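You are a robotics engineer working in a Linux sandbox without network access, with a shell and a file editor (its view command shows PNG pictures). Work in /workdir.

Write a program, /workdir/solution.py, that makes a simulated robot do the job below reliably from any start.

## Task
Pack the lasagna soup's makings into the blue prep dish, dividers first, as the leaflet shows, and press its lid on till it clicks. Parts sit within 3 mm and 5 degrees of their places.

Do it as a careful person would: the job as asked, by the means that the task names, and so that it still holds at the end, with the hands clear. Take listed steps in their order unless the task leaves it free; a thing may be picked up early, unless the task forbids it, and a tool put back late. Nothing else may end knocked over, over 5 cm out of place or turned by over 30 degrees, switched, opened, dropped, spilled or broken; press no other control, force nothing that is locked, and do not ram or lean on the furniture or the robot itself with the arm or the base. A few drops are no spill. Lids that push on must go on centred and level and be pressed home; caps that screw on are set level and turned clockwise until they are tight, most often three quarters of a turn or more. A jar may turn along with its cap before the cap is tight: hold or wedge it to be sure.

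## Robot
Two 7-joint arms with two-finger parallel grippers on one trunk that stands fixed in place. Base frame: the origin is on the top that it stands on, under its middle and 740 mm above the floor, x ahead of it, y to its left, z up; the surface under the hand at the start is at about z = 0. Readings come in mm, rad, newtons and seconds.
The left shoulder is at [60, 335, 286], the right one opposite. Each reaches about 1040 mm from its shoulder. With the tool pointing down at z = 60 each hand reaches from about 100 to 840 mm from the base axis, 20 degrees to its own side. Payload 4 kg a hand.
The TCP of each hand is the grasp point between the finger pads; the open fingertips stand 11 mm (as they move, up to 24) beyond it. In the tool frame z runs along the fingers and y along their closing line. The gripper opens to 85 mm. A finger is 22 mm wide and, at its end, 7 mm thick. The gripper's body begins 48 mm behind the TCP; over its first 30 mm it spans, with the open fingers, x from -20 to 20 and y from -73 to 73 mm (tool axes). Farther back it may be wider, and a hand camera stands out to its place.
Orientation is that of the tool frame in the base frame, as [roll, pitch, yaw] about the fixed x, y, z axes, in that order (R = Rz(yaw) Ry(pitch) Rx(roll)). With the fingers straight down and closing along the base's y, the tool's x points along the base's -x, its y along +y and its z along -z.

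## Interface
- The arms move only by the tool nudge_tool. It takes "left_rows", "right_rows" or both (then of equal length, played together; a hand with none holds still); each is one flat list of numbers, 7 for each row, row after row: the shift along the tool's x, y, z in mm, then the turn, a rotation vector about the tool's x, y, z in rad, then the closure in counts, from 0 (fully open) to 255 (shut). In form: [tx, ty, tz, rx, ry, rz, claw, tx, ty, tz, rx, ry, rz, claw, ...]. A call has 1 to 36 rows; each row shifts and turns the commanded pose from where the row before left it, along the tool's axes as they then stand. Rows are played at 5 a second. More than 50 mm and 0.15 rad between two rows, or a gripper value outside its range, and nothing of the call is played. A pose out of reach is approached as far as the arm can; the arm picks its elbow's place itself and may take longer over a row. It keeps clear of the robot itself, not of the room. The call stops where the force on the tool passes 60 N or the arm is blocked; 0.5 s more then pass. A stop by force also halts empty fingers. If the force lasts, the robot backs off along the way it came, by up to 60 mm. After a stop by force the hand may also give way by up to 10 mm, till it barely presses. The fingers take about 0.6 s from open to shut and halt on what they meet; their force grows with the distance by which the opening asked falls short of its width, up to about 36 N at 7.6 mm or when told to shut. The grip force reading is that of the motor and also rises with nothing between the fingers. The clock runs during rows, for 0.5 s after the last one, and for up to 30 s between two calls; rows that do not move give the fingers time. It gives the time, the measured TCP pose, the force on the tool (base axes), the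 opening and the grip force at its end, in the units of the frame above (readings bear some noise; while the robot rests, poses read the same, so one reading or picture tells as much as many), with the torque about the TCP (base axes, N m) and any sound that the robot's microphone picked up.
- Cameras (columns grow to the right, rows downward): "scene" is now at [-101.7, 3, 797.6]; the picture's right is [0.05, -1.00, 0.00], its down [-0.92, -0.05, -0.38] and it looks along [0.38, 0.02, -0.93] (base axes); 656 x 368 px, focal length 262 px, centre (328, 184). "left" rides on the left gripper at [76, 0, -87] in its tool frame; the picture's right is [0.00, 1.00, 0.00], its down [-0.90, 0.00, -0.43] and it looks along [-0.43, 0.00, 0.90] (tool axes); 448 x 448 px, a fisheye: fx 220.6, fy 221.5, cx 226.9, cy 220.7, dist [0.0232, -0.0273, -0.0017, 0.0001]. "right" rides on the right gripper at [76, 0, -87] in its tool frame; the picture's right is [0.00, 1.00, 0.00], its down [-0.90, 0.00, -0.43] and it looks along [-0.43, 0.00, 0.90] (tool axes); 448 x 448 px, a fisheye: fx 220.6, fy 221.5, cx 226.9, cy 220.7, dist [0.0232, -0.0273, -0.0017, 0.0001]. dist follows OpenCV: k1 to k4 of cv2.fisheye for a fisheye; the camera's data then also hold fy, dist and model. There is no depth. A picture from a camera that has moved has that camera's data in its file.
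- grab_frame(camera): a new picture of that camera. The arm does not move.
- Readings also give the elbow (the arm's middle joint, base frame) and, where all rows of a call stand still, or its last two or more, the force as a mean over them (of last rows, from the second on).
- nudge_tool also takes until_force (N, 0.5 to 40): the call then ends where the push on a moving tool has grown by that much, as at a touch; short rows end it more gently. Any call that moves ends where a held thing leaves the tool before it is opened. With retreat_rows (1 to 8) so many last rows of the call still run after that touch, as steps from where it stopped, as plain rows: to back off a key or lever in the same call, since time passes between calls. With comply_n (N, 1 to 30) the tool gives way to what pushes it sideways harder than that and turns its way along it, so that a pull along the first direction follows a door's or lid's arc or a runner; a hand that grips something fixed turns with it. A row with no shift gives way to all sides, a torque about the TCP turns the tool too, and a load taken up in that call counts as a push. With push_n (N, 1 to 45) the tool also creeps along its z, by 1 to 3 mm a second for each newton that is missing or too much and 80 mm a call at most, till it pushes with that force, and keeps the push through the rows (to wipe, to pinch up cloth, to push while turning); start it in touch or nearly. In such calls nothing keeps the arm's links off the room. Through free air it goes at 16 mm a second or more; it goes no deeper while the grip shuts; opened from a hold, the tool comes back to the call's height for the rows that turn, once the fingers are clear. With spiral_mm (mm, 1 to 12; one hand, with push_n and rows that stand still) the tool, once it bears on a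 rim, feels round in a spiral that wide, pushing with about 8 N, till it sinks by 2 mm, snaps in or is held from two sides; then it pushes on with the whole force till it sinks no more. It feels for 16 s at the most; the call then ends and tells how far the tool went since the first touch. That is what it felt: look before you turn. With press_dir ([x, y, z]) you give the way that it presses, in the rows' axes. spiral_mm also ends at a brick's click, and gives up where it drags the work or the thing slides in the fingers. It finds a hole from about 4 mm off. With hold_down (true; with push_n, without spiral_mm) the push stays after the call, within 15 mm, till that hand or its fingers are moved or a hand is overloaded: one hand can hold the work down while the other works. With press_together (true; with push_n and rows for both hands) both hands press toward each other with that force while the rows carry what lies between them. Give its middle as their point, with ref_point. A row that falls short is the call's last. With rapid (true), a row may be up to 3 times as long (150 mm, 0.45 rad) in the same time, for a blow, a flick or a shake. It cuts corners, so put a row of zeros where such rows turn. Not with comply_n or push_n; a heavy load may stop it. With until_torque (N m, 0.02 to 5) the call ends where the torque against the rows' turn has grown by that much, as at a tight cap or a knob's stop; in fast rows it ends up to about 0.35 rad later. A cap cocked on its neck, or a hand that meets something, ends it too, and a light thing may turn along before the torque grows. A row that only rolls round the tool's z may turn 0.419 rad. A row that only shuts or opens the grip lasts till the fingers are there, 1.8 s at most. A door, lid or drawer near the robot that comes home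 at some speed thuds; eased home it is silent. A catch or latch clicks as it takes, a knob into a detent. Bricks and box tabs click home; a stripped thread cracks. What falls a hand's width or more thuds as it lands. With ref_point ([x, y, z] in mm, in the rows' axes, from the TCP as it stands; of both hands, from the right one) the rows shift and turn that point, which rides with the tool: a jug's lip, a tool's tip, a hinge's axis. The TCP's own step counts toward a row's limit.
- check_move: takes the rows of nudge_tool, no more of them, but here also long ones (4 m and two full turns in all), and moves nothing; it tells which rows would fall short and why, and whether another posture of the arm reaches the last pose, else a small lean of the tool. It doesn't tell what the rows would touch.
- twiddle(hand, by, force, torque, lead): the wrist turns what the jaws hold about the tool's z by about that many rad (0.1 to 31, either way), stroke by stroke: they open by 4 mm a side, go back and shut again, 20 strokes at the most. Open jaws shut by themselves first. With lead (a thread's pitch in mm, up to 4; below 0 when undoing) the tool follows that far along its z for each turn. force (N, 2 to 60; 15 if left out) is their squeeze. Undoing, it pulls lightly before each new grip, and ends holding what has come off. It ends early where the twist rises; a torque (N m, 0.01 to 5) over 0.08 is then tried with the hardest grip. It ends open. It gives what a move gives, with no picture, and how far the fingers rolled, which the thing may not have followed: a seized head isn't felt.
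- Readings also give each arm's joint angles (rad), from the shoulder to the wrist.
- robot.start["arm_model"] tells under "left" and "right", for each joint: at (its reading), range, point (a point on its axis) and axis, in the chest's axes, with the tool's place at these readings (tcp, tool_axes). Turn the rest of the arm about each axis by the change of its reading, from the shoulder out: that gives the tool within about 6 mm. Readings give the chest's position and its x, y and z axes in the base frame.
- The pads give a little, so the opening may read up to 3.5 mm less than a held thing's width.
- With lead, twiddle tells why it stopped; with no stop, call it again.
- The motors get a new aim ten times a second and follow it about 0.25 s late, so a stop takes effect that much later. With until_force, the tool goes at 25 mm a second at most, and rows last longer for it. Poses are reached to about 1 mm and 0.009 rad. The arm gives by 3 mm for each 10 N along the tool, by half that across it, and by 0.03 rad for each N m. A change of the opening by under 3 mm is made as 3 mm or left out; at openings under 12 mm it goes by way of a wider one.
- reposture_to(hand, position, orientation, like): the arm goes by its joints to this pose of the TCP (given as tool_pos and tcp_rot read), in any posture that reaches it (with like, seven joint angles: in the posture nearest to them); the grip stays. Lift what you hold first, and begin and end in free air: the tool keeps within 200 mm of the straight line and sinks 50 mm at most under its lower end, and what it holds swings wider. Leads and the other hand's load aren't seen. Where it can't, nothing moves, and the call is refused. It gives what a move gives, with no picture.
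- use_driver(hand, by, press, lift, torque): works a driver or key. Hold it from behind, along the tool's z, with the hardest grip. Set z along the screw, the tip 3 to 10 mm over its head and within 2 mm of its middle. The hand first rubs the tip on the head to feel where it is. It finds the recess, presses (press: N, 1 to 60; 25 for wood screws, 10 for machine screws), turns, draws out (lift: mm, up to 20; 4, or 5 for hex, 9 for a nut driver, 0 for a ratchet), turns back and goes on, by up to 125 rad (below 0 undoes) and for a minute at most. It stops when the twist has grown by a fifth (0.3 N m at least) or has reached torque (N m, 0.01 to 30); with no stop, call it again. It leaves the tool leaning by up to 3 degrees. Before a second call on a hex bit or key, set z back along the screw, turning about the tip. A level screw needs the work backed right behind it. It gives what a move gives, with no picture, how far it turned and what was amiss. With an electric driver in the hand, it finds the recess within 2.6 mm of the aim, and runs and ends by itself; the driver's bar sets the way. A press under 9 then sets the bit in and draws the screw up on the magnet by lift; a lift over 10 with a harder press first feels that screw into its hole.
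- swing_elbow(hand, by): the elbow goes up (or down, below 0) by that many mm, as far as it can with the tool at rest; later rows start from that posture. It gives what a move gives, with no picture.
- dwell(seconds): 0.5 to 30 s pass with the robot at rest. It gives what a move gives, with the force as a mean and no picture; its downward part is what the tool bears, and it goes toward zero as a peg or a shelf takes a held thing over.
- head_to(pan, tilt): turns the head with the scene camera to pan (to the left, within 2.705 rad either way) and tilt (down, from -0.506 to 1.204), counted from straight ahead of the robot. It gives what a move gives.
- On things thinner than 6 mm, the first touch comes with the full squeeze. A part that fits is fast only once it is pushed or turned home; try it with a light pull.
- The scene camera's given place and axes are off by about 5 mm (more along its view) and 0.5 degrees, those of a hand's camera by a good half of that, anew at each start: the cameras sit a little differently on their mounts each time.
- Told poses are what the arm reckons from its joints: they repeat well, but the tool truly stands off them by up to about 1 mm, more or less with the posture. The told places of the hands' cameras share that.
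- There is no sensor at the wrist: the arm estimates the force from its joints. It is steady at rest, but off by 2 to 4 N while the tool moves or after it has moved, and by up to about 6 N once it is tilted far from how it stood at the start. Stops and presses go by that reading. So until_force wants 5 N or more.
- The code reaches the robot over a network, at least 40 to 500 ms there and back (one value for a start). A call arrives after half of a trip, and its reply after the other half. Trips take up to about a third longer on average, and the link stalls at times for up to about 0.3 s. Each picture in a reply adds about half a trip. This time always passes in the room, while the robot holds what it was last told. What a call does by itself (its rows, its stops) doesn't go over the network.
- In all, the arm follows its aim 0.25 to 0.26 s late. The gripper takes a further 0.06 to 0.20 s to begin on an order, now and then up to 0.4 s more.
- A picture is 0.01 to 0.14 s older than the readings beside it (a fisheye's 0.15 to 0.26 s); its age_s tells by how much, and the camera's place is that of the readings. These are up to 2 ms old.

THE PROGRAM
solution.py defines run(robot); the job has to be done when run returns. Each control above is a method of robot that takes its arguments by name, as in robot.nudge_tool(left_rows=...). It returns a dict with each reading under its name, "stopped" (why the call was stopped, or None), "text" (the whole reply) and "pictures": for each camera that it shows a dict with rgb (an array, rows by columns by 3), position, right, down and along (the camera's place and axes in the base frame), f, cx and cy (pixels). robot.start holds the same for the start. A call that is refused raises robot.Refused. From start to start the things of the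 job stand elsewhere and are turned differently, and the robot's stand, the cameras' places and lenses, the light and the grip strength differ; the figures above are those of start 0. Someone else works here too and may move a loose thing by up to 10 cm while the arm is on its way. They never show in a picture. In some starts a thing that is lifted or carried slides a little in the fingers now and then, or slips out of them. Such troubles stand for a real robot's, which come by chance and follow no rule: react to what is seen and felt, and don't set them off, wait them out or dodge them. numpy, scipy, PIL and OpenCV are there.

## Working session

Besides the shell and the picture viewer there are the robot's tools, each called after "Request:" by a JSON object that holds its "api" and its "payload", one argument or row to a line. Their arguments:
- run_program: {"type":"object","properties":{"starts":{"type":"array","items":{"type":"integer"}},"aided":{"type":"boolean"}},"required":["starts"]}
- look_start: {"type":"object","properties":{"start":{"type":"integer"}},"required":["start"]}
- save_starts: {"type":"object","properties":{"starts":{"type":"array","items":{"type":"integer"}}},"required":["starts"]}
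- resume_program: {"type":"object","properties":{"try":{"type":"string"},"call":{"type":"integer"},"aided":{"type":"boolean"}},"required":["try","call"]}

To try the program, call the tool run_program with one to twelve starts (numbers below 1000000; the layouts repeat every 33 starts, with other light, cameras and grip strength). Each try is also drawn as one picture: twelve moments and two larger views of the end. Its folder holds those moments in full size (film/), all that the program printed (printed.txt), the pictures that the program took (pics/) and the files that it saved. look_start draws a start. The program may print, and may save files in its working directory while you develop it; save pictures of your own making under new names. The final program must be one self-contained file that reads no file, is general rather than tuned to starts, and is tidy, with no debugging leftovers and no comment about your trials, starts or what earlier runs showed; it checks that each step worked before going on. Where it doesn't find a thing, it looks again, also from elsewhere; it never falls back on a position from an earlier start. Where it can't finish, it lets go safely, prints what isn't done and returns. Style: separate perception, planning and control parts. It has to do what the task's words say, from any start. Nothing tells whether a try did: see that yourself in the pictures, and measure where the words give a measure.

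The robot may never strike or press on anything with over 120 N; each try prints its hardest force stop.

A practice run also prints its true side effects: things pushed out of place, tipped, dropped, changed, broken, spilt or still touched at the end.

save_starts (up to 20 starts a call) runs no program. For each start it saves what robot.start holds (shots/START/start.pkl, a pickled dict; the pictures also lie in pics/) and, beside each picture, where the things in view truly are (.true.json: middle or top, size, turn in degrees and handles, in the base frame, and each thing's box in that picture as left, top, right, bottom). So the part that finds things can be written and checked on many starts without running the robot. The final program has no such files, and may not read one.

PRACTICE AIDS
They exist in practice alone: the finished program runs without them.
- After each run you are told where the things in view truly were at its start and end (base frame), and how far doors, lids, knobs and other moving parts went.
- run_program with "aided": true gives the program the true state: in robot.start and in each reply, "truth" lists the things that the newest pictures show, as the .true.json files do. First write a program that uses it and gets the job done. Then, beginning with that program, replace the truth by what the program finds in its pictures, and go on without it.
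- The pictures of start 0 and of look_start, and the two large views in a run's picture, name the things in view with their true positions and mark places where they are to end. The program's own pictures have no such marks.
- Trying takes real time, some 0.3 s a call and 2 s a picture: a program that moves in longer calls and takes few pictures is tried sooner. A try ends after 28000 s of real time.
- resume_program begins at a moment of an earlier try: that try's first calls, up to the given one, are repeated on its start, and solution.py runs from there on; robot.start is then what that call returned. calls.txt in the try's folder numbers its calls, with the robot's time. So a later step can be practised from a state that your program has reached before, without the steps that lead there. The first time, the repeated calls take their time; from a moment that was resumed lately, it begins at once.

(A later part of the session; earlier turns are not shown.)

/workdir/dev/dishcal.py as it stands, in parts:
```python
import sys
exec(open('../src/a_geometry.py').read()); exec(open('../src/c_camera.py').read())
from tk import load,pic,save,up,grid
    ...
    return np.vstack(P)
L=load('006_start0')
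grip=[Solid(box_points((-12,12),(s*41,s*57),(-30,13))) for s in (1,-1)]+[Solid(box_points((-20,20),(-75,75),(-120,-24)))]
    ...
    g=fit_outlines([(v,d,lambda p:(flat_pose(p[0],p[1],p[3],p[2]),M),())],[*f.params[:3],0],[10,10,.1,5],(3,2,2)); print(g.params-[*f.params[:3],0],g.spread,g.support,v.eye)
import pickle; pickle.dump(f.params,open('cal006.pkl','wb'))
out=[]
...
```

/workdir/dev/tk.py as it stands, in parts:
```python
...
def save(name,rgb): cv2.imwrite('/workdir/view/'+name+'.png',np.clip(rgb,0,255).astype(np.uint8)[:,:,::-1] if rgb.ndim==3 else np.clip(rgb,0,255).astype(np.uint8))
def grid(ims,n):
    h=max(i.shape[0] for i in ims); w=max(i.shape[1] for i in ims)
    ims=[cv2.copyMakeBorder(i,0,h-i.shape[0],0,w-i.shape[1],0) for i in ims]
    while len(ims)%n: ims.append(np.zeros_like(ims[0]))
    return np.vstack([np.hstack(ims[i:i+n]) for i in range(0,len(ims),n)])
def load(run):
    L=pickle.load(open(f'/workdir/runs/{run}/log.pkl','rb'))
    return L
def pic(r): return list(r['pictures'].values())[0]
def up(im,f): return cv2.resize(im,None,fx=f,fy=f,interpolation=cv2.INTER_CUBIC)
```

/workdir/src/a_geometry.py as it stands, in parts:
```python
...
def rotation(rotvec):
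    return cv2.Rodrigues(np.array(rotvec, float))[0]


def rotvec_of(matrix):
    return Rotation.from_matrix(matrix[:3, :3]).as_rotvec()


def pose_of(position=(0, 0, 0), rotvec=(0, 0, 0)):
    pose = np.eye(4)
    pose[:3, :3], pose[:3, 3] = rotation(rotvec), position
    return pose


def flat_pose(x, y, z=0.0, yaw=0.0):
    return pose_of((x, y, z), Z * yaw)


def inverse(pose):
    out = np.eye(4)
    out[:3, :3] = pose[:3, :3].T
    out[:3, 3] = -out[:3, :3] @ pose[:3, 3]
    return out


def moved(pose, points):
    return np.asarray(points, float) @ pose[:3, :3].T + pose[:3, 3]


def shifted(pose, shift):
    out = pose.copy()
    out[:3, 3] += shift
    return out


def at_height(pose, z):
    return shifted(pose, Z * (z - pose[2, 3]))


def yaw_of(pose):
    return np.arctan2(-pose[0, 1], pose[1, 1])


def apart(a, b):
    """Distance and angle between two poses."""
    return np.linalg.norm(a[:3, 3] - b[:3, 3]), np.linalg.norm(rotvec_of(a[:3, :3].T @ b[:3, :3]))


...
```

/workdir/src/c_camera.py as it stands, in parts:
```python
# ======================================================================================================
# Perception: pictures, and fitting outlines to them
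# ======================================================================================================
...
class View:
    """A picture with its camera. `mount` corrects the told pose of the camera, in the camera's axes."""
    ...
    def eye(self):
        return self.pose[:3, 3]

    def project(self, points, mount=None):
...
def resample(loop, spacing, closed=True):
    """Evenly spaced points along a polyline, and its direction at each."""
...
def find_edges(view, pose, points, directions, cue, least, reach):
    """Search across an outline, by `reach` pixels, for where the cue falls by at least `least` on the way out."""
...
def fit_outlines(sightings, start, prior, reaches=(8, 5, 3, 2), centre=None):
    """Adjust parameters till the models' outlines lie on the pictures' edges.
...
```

View /workdir/view/a.png

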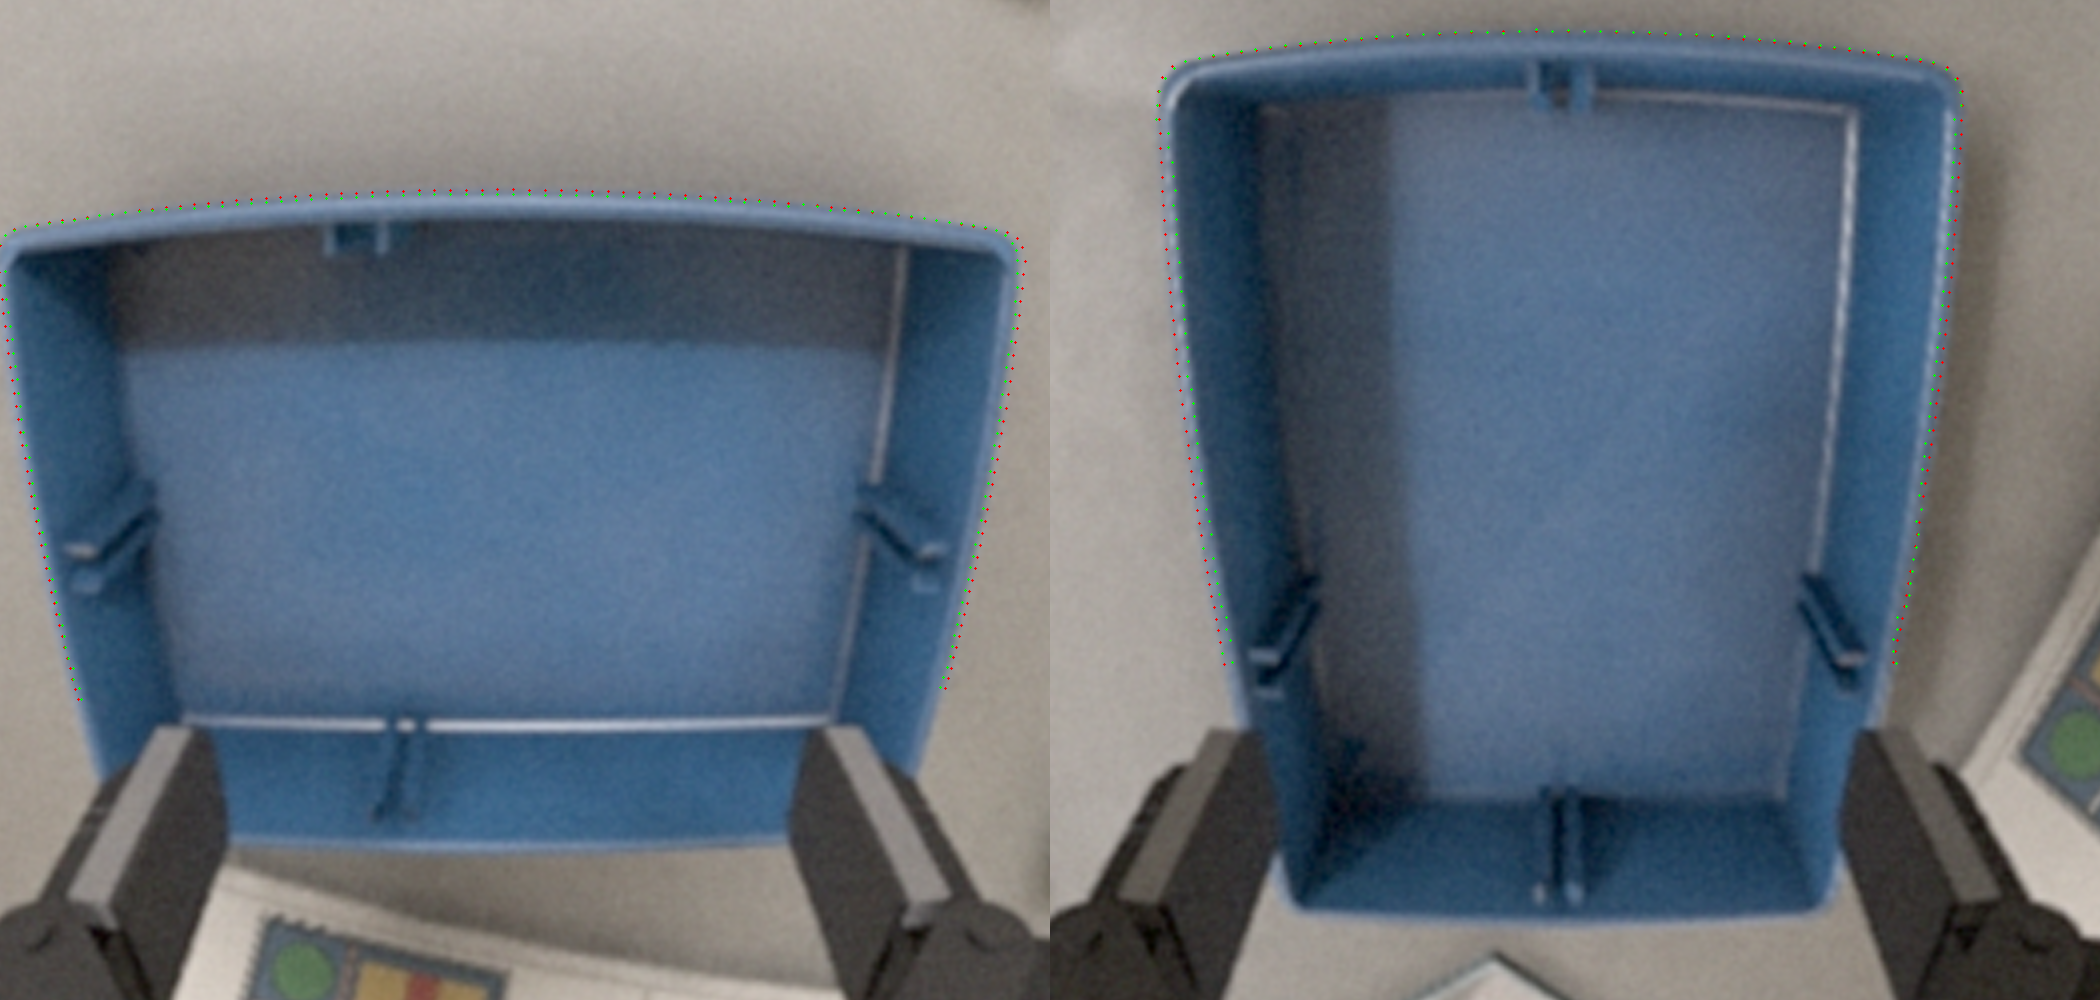

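```bash
cd /workdir/dev; cat > fcal.py <<'EOF'
import sys,pickle
exec(open('../src/a_geometry.py').read()); exec(open('../src/c_camera.py').read())
from tk import load,pic,save,up,grid
np.set_printoptions(precision=3,suppress=True,linewidth=170)
def dark(c): return -np.log(c.mean(-1)+8)
def tip(g): return 11+np.sqrt(57.5**2-(37-(85-g)/2)**2)-44
class F:
    def __init__(s,g=85.1):
        h=g/2; t=tip(g); s.lines=[]
        for sg in (1,-1):
            for a,b in (((11,h+7,t-1.5),(11,h+7,t-5)),((11,h+5.5,t),(11,h+1.5,t)),((9,h,t),(-8,h,t)),((-11,h,t-4),(-11,h,t-30))):
                if a[1]==h+7: a,b=b,a
                a=np.array(a)*[1,sg,1]; b=np.array(b)*[1,sg,1]
                s.lines.append((a,b) if sg<0 else (b,a))
        P=[resample(np.array(l),1.0,False) for l in s.lines]
        s.pts=np.vstack([p[0] for p in P]); s.d=np.vstack([p[1] for p in P]); s.id=np.concatenate([[i]*len(p[0]) for i,p in enumerate(P)])
    def edges(s,view,pose,reach,blockers):
        return find_edges(view,pose,s.pts,s.d,dark,0.12,reach),1.
mount0=np.eye(4); a=0.445; mount0[:3,:3]=np.column_stack([[0,1,0],[-np.cos(a),0,-np.sin(a)],[-np.sin(a),0,np.cos(a)]]); mount0[:3,3]=[76.4,0,-87.5]
f0=F()
def cal(p):
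    v=View('x',p); v.told=mount0
    f=fit_outlines([(v,f0,lambda p:(np.eye(4),pose_of(p[:3],p[3:])),())],np.zeros(6),[2,2,2,.003,.003,.003],(10,6,3,2,2))
    return v,f
if __name__=='__main__':
    out=[];A=[];RES=[]
    for s in range(33):
        d=pickle.load(open(f'../shots/{s}/start.pkl','rb'))
        for h in ('left','right'):
            v,f=cal(d['pictures'][h]); A.append([*f.params,f.support[0]])
            v.mount=pose_of(f.params[:3],f.params[3:]); e,_=f0.edges(v,np.eye(4),2,())
            m=((v.project(e.points)-e.found)*e.normals).sum(1); m[e.weights==0]=np.nan; RES.append(m)
            if s<4:
                im=up(255*(v.rgb/255)**.6,8).clip(0,255).astype(np.uint8).copy()
                for a,b,w in zip(v.project(e.points),e.found,e.weights):
                    cv2.circle(im,tuple(np.int32((a+.5)*8-.5)),2,(255,0,0),-1)
                    if w>0: cv2.circle(im,tuple(np.int32((b+.5)*8-.5)),2,(0,255,0),-1)
                out.append(im[240*8:335*8,105*8:165*8])
    A=np.array(A); print(A[:10]); print(A[::2].mean(0),A[1::2].mean(0),A.std(0),f.spread); RES=np.array(RES)
    for i in range(8): print(i,np.nanmedian(RES[:,f0.id==i],0).round(1))
    save('a',grid(out,4))
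    L=load('006_start0')
    for n,r in L[:16]: v,f=cal(pic(r)); print(n,f.params,f.support)
    print(pickle.load(open('cal006.pkl','rb')))
EOF
python3 fcal.py
```

```text
[[ 1.615  0.643  0.525 -0.     0.    -0.     0.05 ]
 [ 0.751 -0.489 -0.226  0.     0.    -0.     0.03 ]
 [-3.75  -2.599  0.31   0.001 -0.001  0.001  0.12 ]
 [-3.744 -1.426 -0.295  0.    -0.001  0.     0.06 ]
 [ 0.68  -0.718  0.446  0.     0.     0.     0.09 ]
 [ 8.41   1.583  0.186 -0.     0.002 -0.001  0.23 ]
 [-3.387  0.344  0.746 -0.    -0.001 -0.     0.09 ]
 [ 0.216 -0.094 -0.045 -0.    -0.    -0.     0.14 ]
 [-1.31   4.069 -0.693 -0.001 -0.    -0.     0.06 ]
 [ 1.172 -0.497 -0.237  0.     0.    -0.     0.03 ]]
[-0.532  0.027  0.232 -0.    -0.    -0.     0.091] [ 0.825  0.441  0.147 -0.     0.     0.     0.087] [2.986 2.176 0.833 0.001 0.001 0.    0.056] [0.763 1.15  1.861 0.003 0.003 0.003]
0 [ 0.2 -0.1 -0.2]
1 [0.2 0.  0.2 0.3]
2 [-0.  -0.1 -0.1 -0.6 -0.3 -0.1  0.2  0.3 -0.5 -0.2 -0.9 -0.4 -0.6 -1.  -1.  -0.5  0.6]
3 [ 0.6  0.6  0.2  0.1  0.2 -0.  -0.3 -0.3 -0.3 -0.1  0.3  0.2 -0.  -0.2 -0.2 -0.3 -0.2  0.1  0.9 -0.9 -0.7  0.3  0.4  0.4  0.3  0.1]
4 [-1.9 -0.6  0.5]
5 [ 0.1  0.1  0.  -0. ]
6 [-0.1 -0.2 -0.5 -0.2 -0.4 -1.2 -1.7 -2.5 -3.6 -1.5 -0.9 -0.2 -0.4  0.2  0.3 -0.   0.3]
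7 [ 0.5  0.4  0.3  0.7  0.5  1.   0.1  0.  -0.  -0.1 -0.1 -0.2 -0.2 -0.  -0.   0.1  0.6  0.6  0.6  0.5  0.1 -0.   0.  -0.1 -0.3 -0.4]
dish [ 0.058 -3.164 -0.253  0.001  0.     0.   ] [0.12]
dish [-2.318 -3.061  0.751  0.001 -0.001  0.   ] [0.08]
dish [ 0.151 -3.332 -0.196  0.001  0.     0.   ] [0.29]
dish [ 0.209 -3.208 -0.039  0.001  0.     0.   ] [0.38]
dish [ 0.094 -3.202 -0.153  0.001  0.     0.   ] [0.34]
dish [-0.131 -3.094  0.17   0.001 -0.     0.   ] [0.11]
dish [-0.073 -0.049 -0.023  0.    -0.     0.   ] [0.0]
dish [ 2.858 -0.035 -0.628 -0.     0.001 -0.   ] [0.09]
dish [-3.217  1.055 -0.038 -0.    -0.001 -0.   ] [0.14]
dish [ 5.861  1.806 -1.676 -0.001  0.002 -0.   ] [0.14]
dish [ 0.65   2.215 -0.503 -0.001  0.     0.   ] [0.06]
lid [-2.118 -0.588  0.905  0.    -0.001  0.   ] [0.03]
lid [-2.452 -0.483  1.025  0.    -0.001  0.   ] [0.01]
lid [-2.343 -0.463  0.976  0.    -0.001  0.   ] [0.02]
lid [-2.734 -0.049  0.106  0.    -0.001  0.   ] [0.04]
lid [-2.398 -0.476  1.001  0.    -0.001  0.   ] [0.02]
[432.977 -75.215  -1.333  -0.717  -2.852  -2.745  -0.001   0.001   0.006]
```

View /workdir/view/a.png

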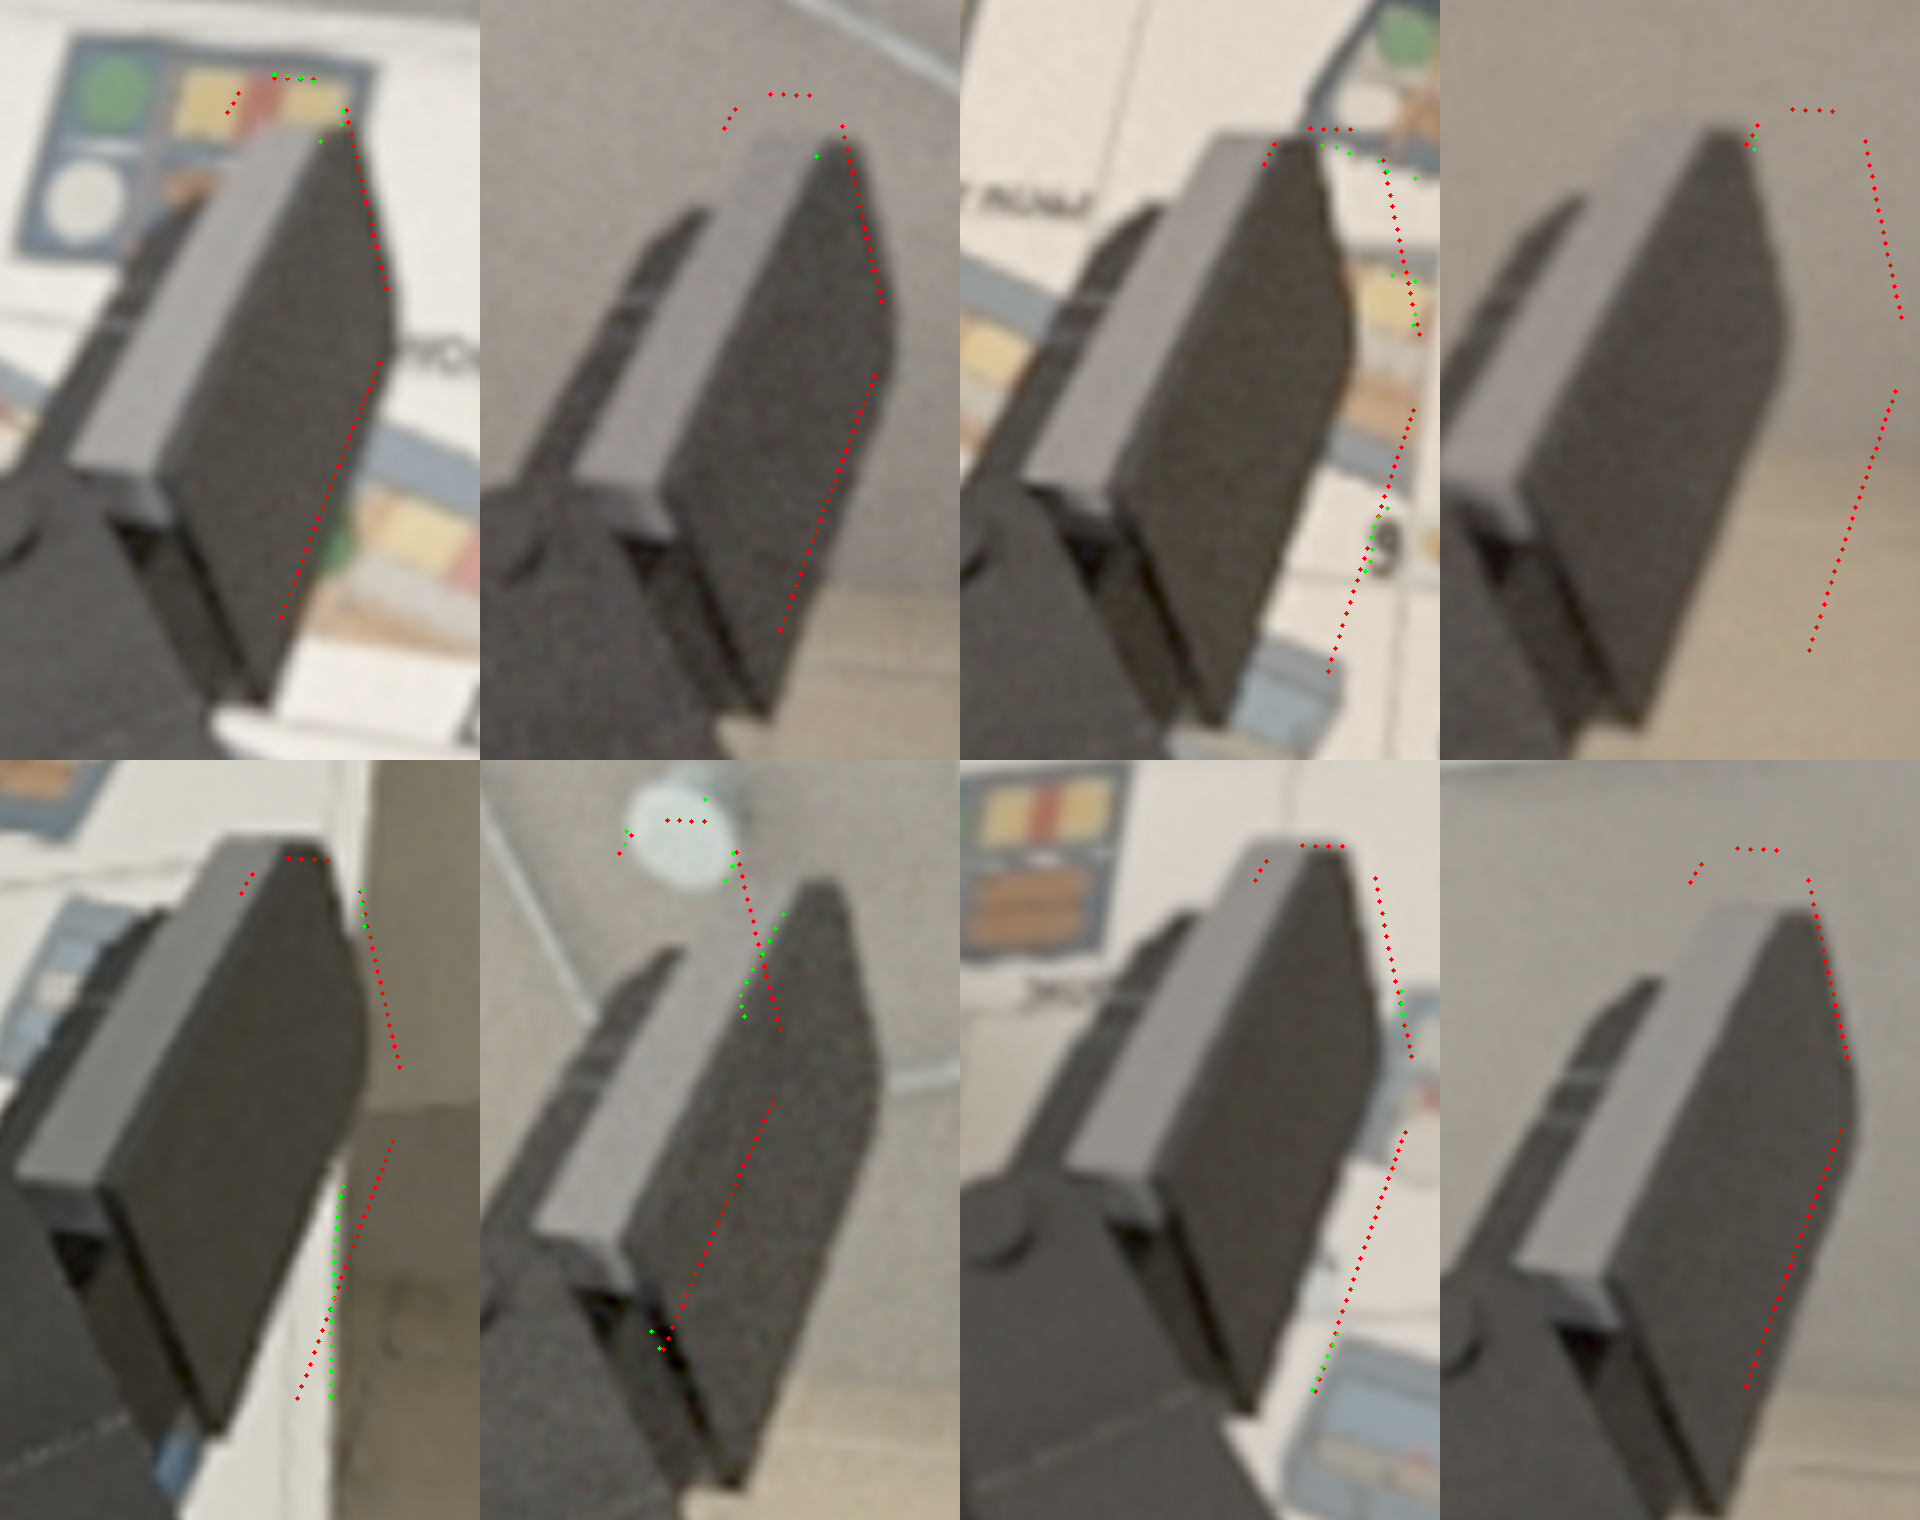

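```bash
cd /workdir/dev; python3 - <<'EOF'
s=open('fcal.py').read()
s=s.replace("""for a,b in (((11,h+7,t-1.5),(11,h+7,t-5)),((11,h+5.5,t),(11,h+1.5,t)),((9,h,t),(-8,h,t)),((-11,h,t-4),(-11,h,t-30))):
                if a[1]==h+7: a,b=b,a
""","""for a,b in (((11,h+1.2,t-34),(11,h+1.2,t-3)),((11,h+7.5,t-12),(11,h+7.5,t-34)),((9,h,t),(-8,h,t)),((-11,h,t-4),(-11,h,t-33)),((11,h+6.5,t-37.5),(11,h+2.5,t-37.5))):
""").replace("(a,b) if sg<0","(a,b) if sg>0").replace("range(8)","range(10)").replace("(10,6,3,2,2)","(14,10,6,3,2,2)").replace("if s<4:","if s<2:")
open('fcal.py','w').write(s)
EOF
python3 fcal.py
```

```text
[[ 0.746 -0.376 -0.97   0.     0.002  0.002  0.757]
 [ 0.062 -1.692 -2.178  0.     0.     0.001  0.786]
 [ 0.516 -0.799  0.626 -0.     0.002  0.002  0.786]
 [ 3.316 -0.079  3.548  0.     0.002  0.     0.762]
 [ 2.204  3.021  2.273 -0.001  0.001  0.001  0.786]
 [-0.691  0.701  3.465  0.     0.001  0.001  0.782]
 [-0.267  1.891 -3.686 -0.001  0.001  0.     0.786]
 [-1.494 -1.532  3.169  0.001 -0.001 -0.002  0.782]
 [ 1.208  0.53   0.944  0.     0.001  0.     0.786]
 [-0.194  0.721  1.059 -0.    -0.    -0.     0.786]]
[ 0.37   0.343  0.657 -0.     0.001  0.     0.779] [ 0.378 -0.012  1.413 -0.     0.    -0.     0.78 ] [1.9   1.523 3.233 0.    0.001 0.001 0.012] [0.343 0.275 0.202 0.003 0.003 0.002]
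0 [-0.1 -0.1 -0.1 -0.1 -0.1 -0.1 -0.1 -0.1 -0.1 -0.1 -0.1 -0.1 -0.1 -0.1 -0.1 -0.1 -0.1 -0.1 -0.1 -0.1 -0.1 -0.1 -0.1 -0.1 -0.1 -0.1 -0.1 -0.1 -0.   0.1  0.5]
1 [-2.  -1.8 -1.7 -1.7 -1.7 -1.7 -1.7 -1.7 -1.7 -1.7 -1.8 -1.8 -1.8 -1.8 -1.8 -1.9 -1.9 -1.9 -1.9 -1.9 -1.9 -1.9]
2 [ 0.6  0.2 -0.  -0.1 -0.1 -0.1 -0.1 -0.1 -0.1 -0.1 -0.1 -0.1 -0.1 -0.1 -0.1 -0.1 -0. ]
3 [-0.  -0.1 -0.1 -0.1 -0.1 -0.1 -0.1 -0.1 -0.1 -0.1 -0.1 -0.1 -0.1 -0.1 -0.1 -0.  -0.1 -0.  -0.1 -0.1 -0.  -0.  -0.1 -0.1 -0.1 -0.  -0.  -0.1 -0.1]
4 [0.2 0.1 0.1 0.1]
5 [ 0.4  0.1 -0.1 -0.1 -0.1 -0.1 -0.1 -0.  -0.  -0.  -0.  -0.  -0.  -0.  -0.  -0.  -0.   0.  -0.   0.   0.   0.  -0.  -0.  -0.   0.   0.   0.   0.   0.   0. ]
6 [-2.1 -2.  -2.  -2.  -2.  -2.  -1.9 -2.  -1.9 -1.8 -1.9 -1.9 -1.8 -1.8 -1.8 -1.8 -1.7 -1.7 -1.7 -1.7 -1.7 -1.9]
7 [ 0.1  0.  -0.  -0.  -0.  -0.  -0.  -0.1 -0.  -0.  -0.  -0.  -0.1 -0.1  0.   0.2  0.5]
8 [-0.1 -0.1 -0.1 -0.1 -0.  -0.  -0.  -0.1 -0.1 -0.  -0.  -0.  -0.  -0.  -0.  -0.   0.   0.   0.   0.   0.1  0.   0.1  0.   0.1  0.1  0.1  0.1  0.1]
9 [0.1 0.  0.  0.1]
dish [ 0.07  -1.699 -2.257  0.     0.001  0.001] [0.7864077669902912]
dish [ 0.068 -1.708 -2.34   0.     0.001  0.001] [0.7815533980582524]
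dish [ 0.082 -1.73  -2.432 -0.     0.     0.   ] [0.6504854368932039]
dish [ 0.053 -1.747 -2.347  0.     0.001  0.001] [0.5679611650485437]
dish [ 0.046 -1.679 -2.263 -0.     0.001  0.   ] [0.558252427184466]
dish [ 0.071 -1.684 -2.286 -0.     0.     0.001] [0.7087378640776699]
dish [ 0.039 -1.646 -2.252 -0.     0.001  0.001] [0.7621359223300971]
dish [ 0.05  -1.652 -2.228 -0.     0.001  0.001] [0.7718446601941747]
dish [ 0.055 -1.692 -2.115 -0.     0.001  0.001] [0.7766990291262136]
dish [ 0.058 -1.655 -2.062 -0.001  0.001  0.001] [0.7815533980582524]
dish [ 0.05  -1.626 -2.07  -0.     0.001  0.001] [0.7718446601941747]
lid [ 0.057 -1.667 -2.221  0.     0.     0.   ] [0.7766990291262136]
lid [ 0.064 -1.699 -2.223 -0.     0.     0.   ] [0.7815533980582524]
lid [ 0.089 -1.705 -2.239 -0.     0.     0.001] [0.7815533980582524]
lid [ 0.073 -1.694 -2.262 -0.     0.     0.001] [0.7864077669902912]
lid [ 0.076 -1.697 -2.245  0.     0.     0.   ] [0.7815533980582524]
[432.977 -75.215  -1.333  -0.717  -2.852  -2.745  -0.001   0.001   0.006]
```

View /workdir/view/a.png

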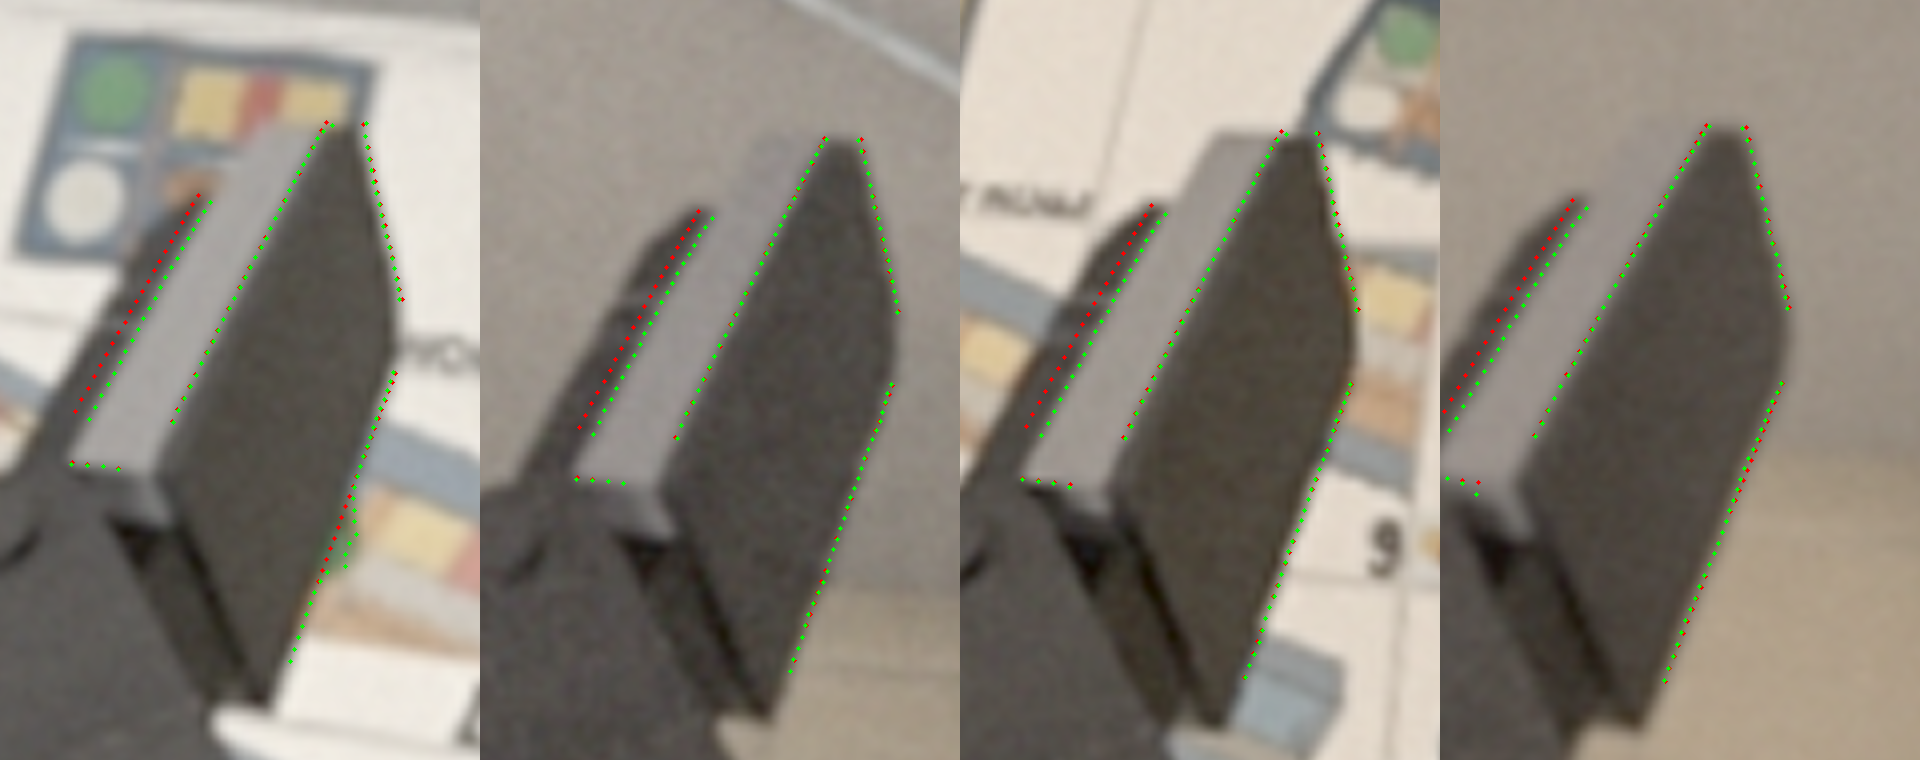

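```bash
cd /workdir; cat > dev/xlib.py <<'EOF'
import pickle
np.set_printoptions(precision=2,suppress=True,linewidth=170)
def dark(c): return -np.log(c.mean(-1)+8)
def tipz(g): return 11+np.sqrt(57.5**2-(37-(85-g)/2)**2)-44
def down(yaw,pitch=0,roll=0): return pose_of((0,0,0),Z*yaw)@pose_of((0,0,0),X*roll)@pose_of((0,0,0),-Y*pitch)@np.diag([-1.,1,-1,1])
def P(x,y,z,yaw=0,pitch=0,roll=0): return shifted(down(yaw,pitch,roll),(x,y,z))
class B:
    def __init__(s,robot):
        s.robot=robot; s.r=robot.start; s.log=[]; s.T={}; s.truth(robot.start); s.trace=[]
        s.aim={h:s.tool(h) for h in ('left','right')}; s.claw={h:0 for h in s.aim}
    def truth(s,r):
        seen={}
        for t in r.get('truth',[]):
            n=t['name']; seen[n]=seen.get(n,0)+1
            s.T[n+('2' if seen[n]>1 else '')]=t
    def tp(s,n): t=s.T[n]; return flat_pose(*t['centre'],np.radians(t['yaw']))
    def show(s,*names):
        D=inverse(at_height(s.tp('prep dish'),0))
        for n in names:
            t=s.T[n]; print('   TRUTH',n,t['centre'],t['yaw'],'tilt',t['tilt'],t['foot_top_z'],'in dish',moved(D,t['centre']).round(1),t['yaw']-s.T['prep dish']['yaw'])
    def tool(s,h): 
        T=np.eye(4); T[:3,:3]=Rotation.from_euler('xyz',s.r[h+'_tcp_rot']).as_matrix(); T[:3,3]=s.r[h+'_tool_pos']; return T
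    def go(s,h,T,gap=None,step=40,still=1,tag='',turn=None,quiet=False,**kw):
        if gap is not None: s.claw[h]=float(np.clip(255-3*gap,0,255))
        A=s.aim[h]; rv=rotvec_of(A[:3,:3].T@T[:3,:3]); d=T[:3,3]-A[:3,3]
        if turn is not None and np.sign((A[:3,:3]@rv)[2])!=turn: rv=rv*(1-2*np.pi/np.linalg.norm(rv))
        n=max(1,int(np.ceil(np.linalg.norm(d)/step)),int(np.ceil(np.linalg.norm(rv)/.14))); rows=[]; R=A[:3,:3]
        for i in range(n): rows.append([*(R.T@d/n),*(rv/n),s.claw[h]]); R=R@rotation(rv/n)
        rows+=[[0]*6+[s.claw[h]]]*still
        while rows:
            s.r=s.robot.nudge_tool(**{h+'_rows':[float(x) for r in rows[:36] for x in r]},**kw); rows=rows[36:]
        s.truth(s.r); M=s.tool(h); s.aim[h]=T
        if s.r['stopped'] or 'push_n' in kw or 'comply_n' in kw or apart(M,T)[0]>8: s.aim[h]=M
        s.trace.append({k:v for k,v in s.r.items() if k not in('truth','text','pictures')})
        extra={k:v for k,v in s.r.items() if not k.startswith(('left_','right_','chest','head','truth','text','pict','time','stopped')) and 'allow' not in k}
        if not quiet: print(tag,h[0],M[:3,3].round(1),'err',(M[:3,3]-T[:3,3]).round(1),np.round(rotvec_of(M[:3,:3]@T[:3,:3].T)*1000).astype(int),'F',s.r[h+'_contact_force'],'gap',s.r[h+'_finger_gap'],s.r[h+'_gripper_force'],s.r['stopped'] or '',extra or '')
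    def by(s,h,d,**kw): s.go(h,shifted(s.aim[h],d),**kw)
    def grip(s,h,gap,**kw): s.go(h,s.aim[h],gap=gap,still=3,**kw)
    def snap(s,c,name=''):
        r=s.robot.grab_frame(camera=c); s.truth(r); r['state']={k:v for k,v in s.r.items() if k not in('truth','text','pictures')}; s.log.append((name,r)); return r
    def save(s): pickle.dump(s.log,open('log.pkl','wb')); pickle.dump(s.trace,open('trace.pkl','wb'))
EOF
cat > dev/x1.py <<'EOF'
def run(robot):
    b=B(robot); h='left'
    b.go('right',P(300,-620,300,-0.8))
    D=at_height(b.tp('prep dish'),0); a=yaw_of(D)
    for k in (1,2,3,4):
        for z in (150,90):
            b.go(h,D@flat_pose(0,0,0,k*np.pi/2)@P(45,0,z),still=2); print('   ',b.r['left_joint angles'],b.r['left_elbow']); b.snap(h,'dish')
        b.go(h,b.aim[h],tag='again'); b.by(h,(0.5,0,0),tag='half'); b.by(h,(0,0,60),quiet=True)
    b.go(h,at_height(D@P(0,0,0,np.pi),160),turn=-1)
    Ld=b.tp('long divider'); G=at_height(Ld,0)@P(0,0,0,np.pi)
    b.go(h,at_height(G,120),gap=24); b.snap(h,'over long'); print('   ',b.r['left_joint angles'],b.r['left_elbow'])
    b.go(h,at_height(G,54),step=20); b.grip(h,0,tag='grip'); b.snap(h,'gripped')
    b.go(h,at_height(G,130),step=15,tag='lift'); b.snap(h,'lifted'); b.show('long divider','divider holder')
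    G=D@P(0,0,0,np.pi)
    b.go(h,at_height(G,130)); b.go(h,at_height(G,112),still=2); b.snap(h,'above dish'); b.show('long divider')
    for z in (102,98,94,90,80,70,60,56,54,52,50):
        b.go(h,at_height(G,z),step=4,still=2,tag='in',until_force=15); b.show('long divider')
        if b.r['stopped']: break
    b.grip(h,24); b.go(h,at_height(G,130)); b.snap(h,'long in'); b.show('long divider','prep dish')
    Ld=b.tp('short divider'); G=at_height(Ld,0)@P(20,0,0,np.pi)
    b.go(h,at_height(G,120),gap=24); b.snap(h,'over short')
    b.go(h,at_height(G,54),step=20); b.grip(h,0,tag='grip'); b.snap(h,'gripped')
    b.go(h,at_height(G,130),step=15,tag='lift'); b.snap(h,'lifted'); b.show('short divider','divider holder')
    G=D@flat_pose(30,0,0,-np.pi/2)@P(20,0,0,np.pi)
    b.go(h,at_height(G,130)); b.go(h,at_height(G,112),still=2); b.snap(h,'above dish'); b.show('short divider')
    for z in (102,98,94,90,80,70,60,56,54,52,50):
        b.go(h,at_height(G,z),step=4,still=2,tag='in',until_force=15); b.show('short divider')
        if b.r['stopped']: break
    b.grip(h,24); b.go(h,at_height(G,130)); b.snap(h,'short in'); b.show('long divider','short divider','prep dish')
    b.save()
EOF
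cat src/a_geometry.py src/c_camera.py dev/xlib.py dev/x1.py > solution.py
```

```text
(no output)
```

Request:
{"api": "run_program", "payload": {
  "starts": [0],
  "aided": true
}}

```text
start 0: the program ran to its end; ended at 112 s after 78 calls; force stops 0; side effects: none; picture: runs/008_start0/film.png
truly, at the start (base frame, mm): prep dish middle [432.0, -75.0, 29.0], turned -76.0 degrees; long divider middle [186.0, -227.0, 30.0], turned -100.0 degrees; short divider middle [138.0, -219.0, 30.0], turned -100.0 degrees; browned sausage middle [441.0, 355.0, 19.0], turned -52.0 degrees; browned sausage middle [482.0, 384.0, 19.0], turned -57.0 degrees; lasagna noodle bundle middle [269.0, 196.0, 13.0], turned -39.0 degrees; onion tub middle [205.0, 11.0, 21.0], turned 68.0 degrees; spinach tub middle [500.0, 192.0, 21.0], turned 180.0 degrees; dish lid middle [501.0, -392.0, 17.0], turned -34.0 degrees; leaflet middle [700.0, 17.0, 133.0], turned -94.0 degrees; oblong plate middle [461.0, 370.0, 6.0], turned -55.0 degrees; divider holder middle [162.0, -223.0, 10.0], turned -100.0 degrees
truly, at the end (base frame, mm): prep dish middle [432.0, -75.0, 29.0], turned -76.0 degrees; long divider middle [432.0, -75.0, 30.0], turned -76.0 degrees; short divider middle [138.0, -219.0, 30.0], turned -100.0 degrees; browned sausage middle [441.0, 355.0, 19.0], turned -52.0 degrees; browned sausage middle [482.0, 384.0, 19.0], turned -57.0 degrees; lasagna noodle bundle middle [269.0, 196.0, 13.0], turned -39.0 degrees; onion tub middle [205.0, 11.0, 21.0], turned 68.0 degrees; spinach tub middle [500.0, 192.0, 21.0], turned 180.0 degrees; dish lid middle [501.0, -392.0, 17.0], turned -34.0 degrees; leaflet middle [700.0, 17.0, 133.0], turned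 -94.0 degrees; divider holder middle [162.0, -223.0, 10.0], turned -100.0 degrees
 [ 420.5 -109.7   97.8] err [ 0.6 -0.8 -0.2] [0 0 0] F [-0.5, -0.3, 0.0] gap 0.0 28.9  
   TRUTH short divider [138.0, -219.0, 30.0] -100.0 tilt 0 [6.0, 54.0] in dish [  68.6 -320.1   30. ] -24.0
in l [ 420.5 -109.3   93.2] err [ 0.6 -0.4 -0.8] [ 0  0 -2] F [-0.5, -0.2, -0.3] gap 0.0 28.7  
   TRUTH short divider [138.0, -219.0, 30.0] -100.0 tilt 0 [6.0, 54.0] in dish [  68.6 -320.1   30. ] -24.0
in l [ 420.7 -109.8   89.2] err [ 0.8 -0.9 -0.8] [ 0  0 -2] F [1.0, -0.3, 0.3] gap 0.0 28.7  
   TRUTH short divider [138.0, -219.0, 30.0] -100.0 tilt 0 [6.0, 54.0] in dish [  68.6 -320.1   30. ] -24.0
in l [ 419.9 -109.    79.6] err [ 0.  -0.1 -0.4] [ 0  0 -2] F [-0.3, 0.0, 1.5] gap 0.0 28.6  
   TRUTH short divider [138.0, -219.0, 30.0] -100.0 tilt 0 [6.0, 54.0] in dish [  68.6 -320.1   30. ] -24.0
in l [ 420.1 -109.4   69.6] err [ 0.2 -0.5 -0.4] [ 0  0 -2] F [-0.9, 0.7, 1.4] gap 0.0 28.7  
   TRUTH short divider [138.0, -219.0, 30.0] -100.0 tilt 0 [6.0, 54.0] in dish [  68.6 -320.1   30. ] -24.0
in l [ 420.5 -109.5   59.8] err [ 0.6 -0.6 -0.2] [ 0  0 -2] F [-1.1, -1.0, 0.9] gap 0.0 29.2  
   TRUTH short divider [138.0, -219.0, 30.0] -100.0 tilt 0 [6.0, 54.0] in dish [  68.6 -320.1   30. ] -24.0
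in l [ 420.1 -109.5   55.9] err [ 0.2 -0.6 -0.1] [ 0  0 -2] F [-0.9, -1.3, 1.4] gap 0.0 28.9  
   TRUTH short divider [138.0, -219.0, 30.0] -100.0 tilt 0 [6.0, 54.0] in dish [  68.6 -320.1   30. ] -24.0
in l [ 420.2 -109.5   53.7] err [ 0.3 -0.6 -0.3] [ 0  0 -2] F [-0.5, -1.8, 0.5] gap 0.0 29.0  
   TRUTH short divider [138.0, -219.0, 30.0] -100.0 tilt 0 [6.0, 54.0] in dish [  68.6 -320.1   30. ] -24.0
in l [ 420.1 -109.6   51.9] err [ 0.2 -0.7 -0.1] [ 0  0 -2] F [-0.9, -1.4, 0.7] gap 0.0 28.5  
   TRUTH short divider [138.0, -219.0, 30.0] -100.0 tilt 0 [6.0, 54.0] in dish [  68.6 -320.1   30. ] -24.0
in l [ 420.1 -109.4   49.5] err [ 0.2 -0.5 -0.5] [ 0  0 -2] F [-1.0, -1.3, 0.7] gap 0.0 28.7  
   TRUTH short divider [138.0, -219.0, 30.0] -100.0 tilt 0 [6.0, 54.0] in dish [  68.6 -320.1   30. ] -24.0
 l [ 420.2 -109.5   49.6] err [ 0.3 -0.6 -0.4] [ 0  0 -2] F [-1.0, -1.3, 0.5] gap 23.9 0.0  
 l [ 420.3 -109.1  130.4] err [ 0.4 -0.2  0.4] [-1 -2  0] F [-0.5, 0.4, -1.6] gap 23.9 0.1  
   TRUTH long divider [432.0, -75.0, 30.0] -76.0 tilt 0 [6.0, 54.0] in dish [ 0.  0. 30.] 0.0
   TRUTH short divider [138.0, -219.0, 30.0] -100.0 tilt 0 [6.0, 54.0] in dish [  68.6 -320.1   30. ] -24.0
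   TRUTH prep dish [432.0, -75.0, 29.0] -76.0 tilt 0 [0.0, 58.0] in dish [ 0.  0. 29.] 0.0
```

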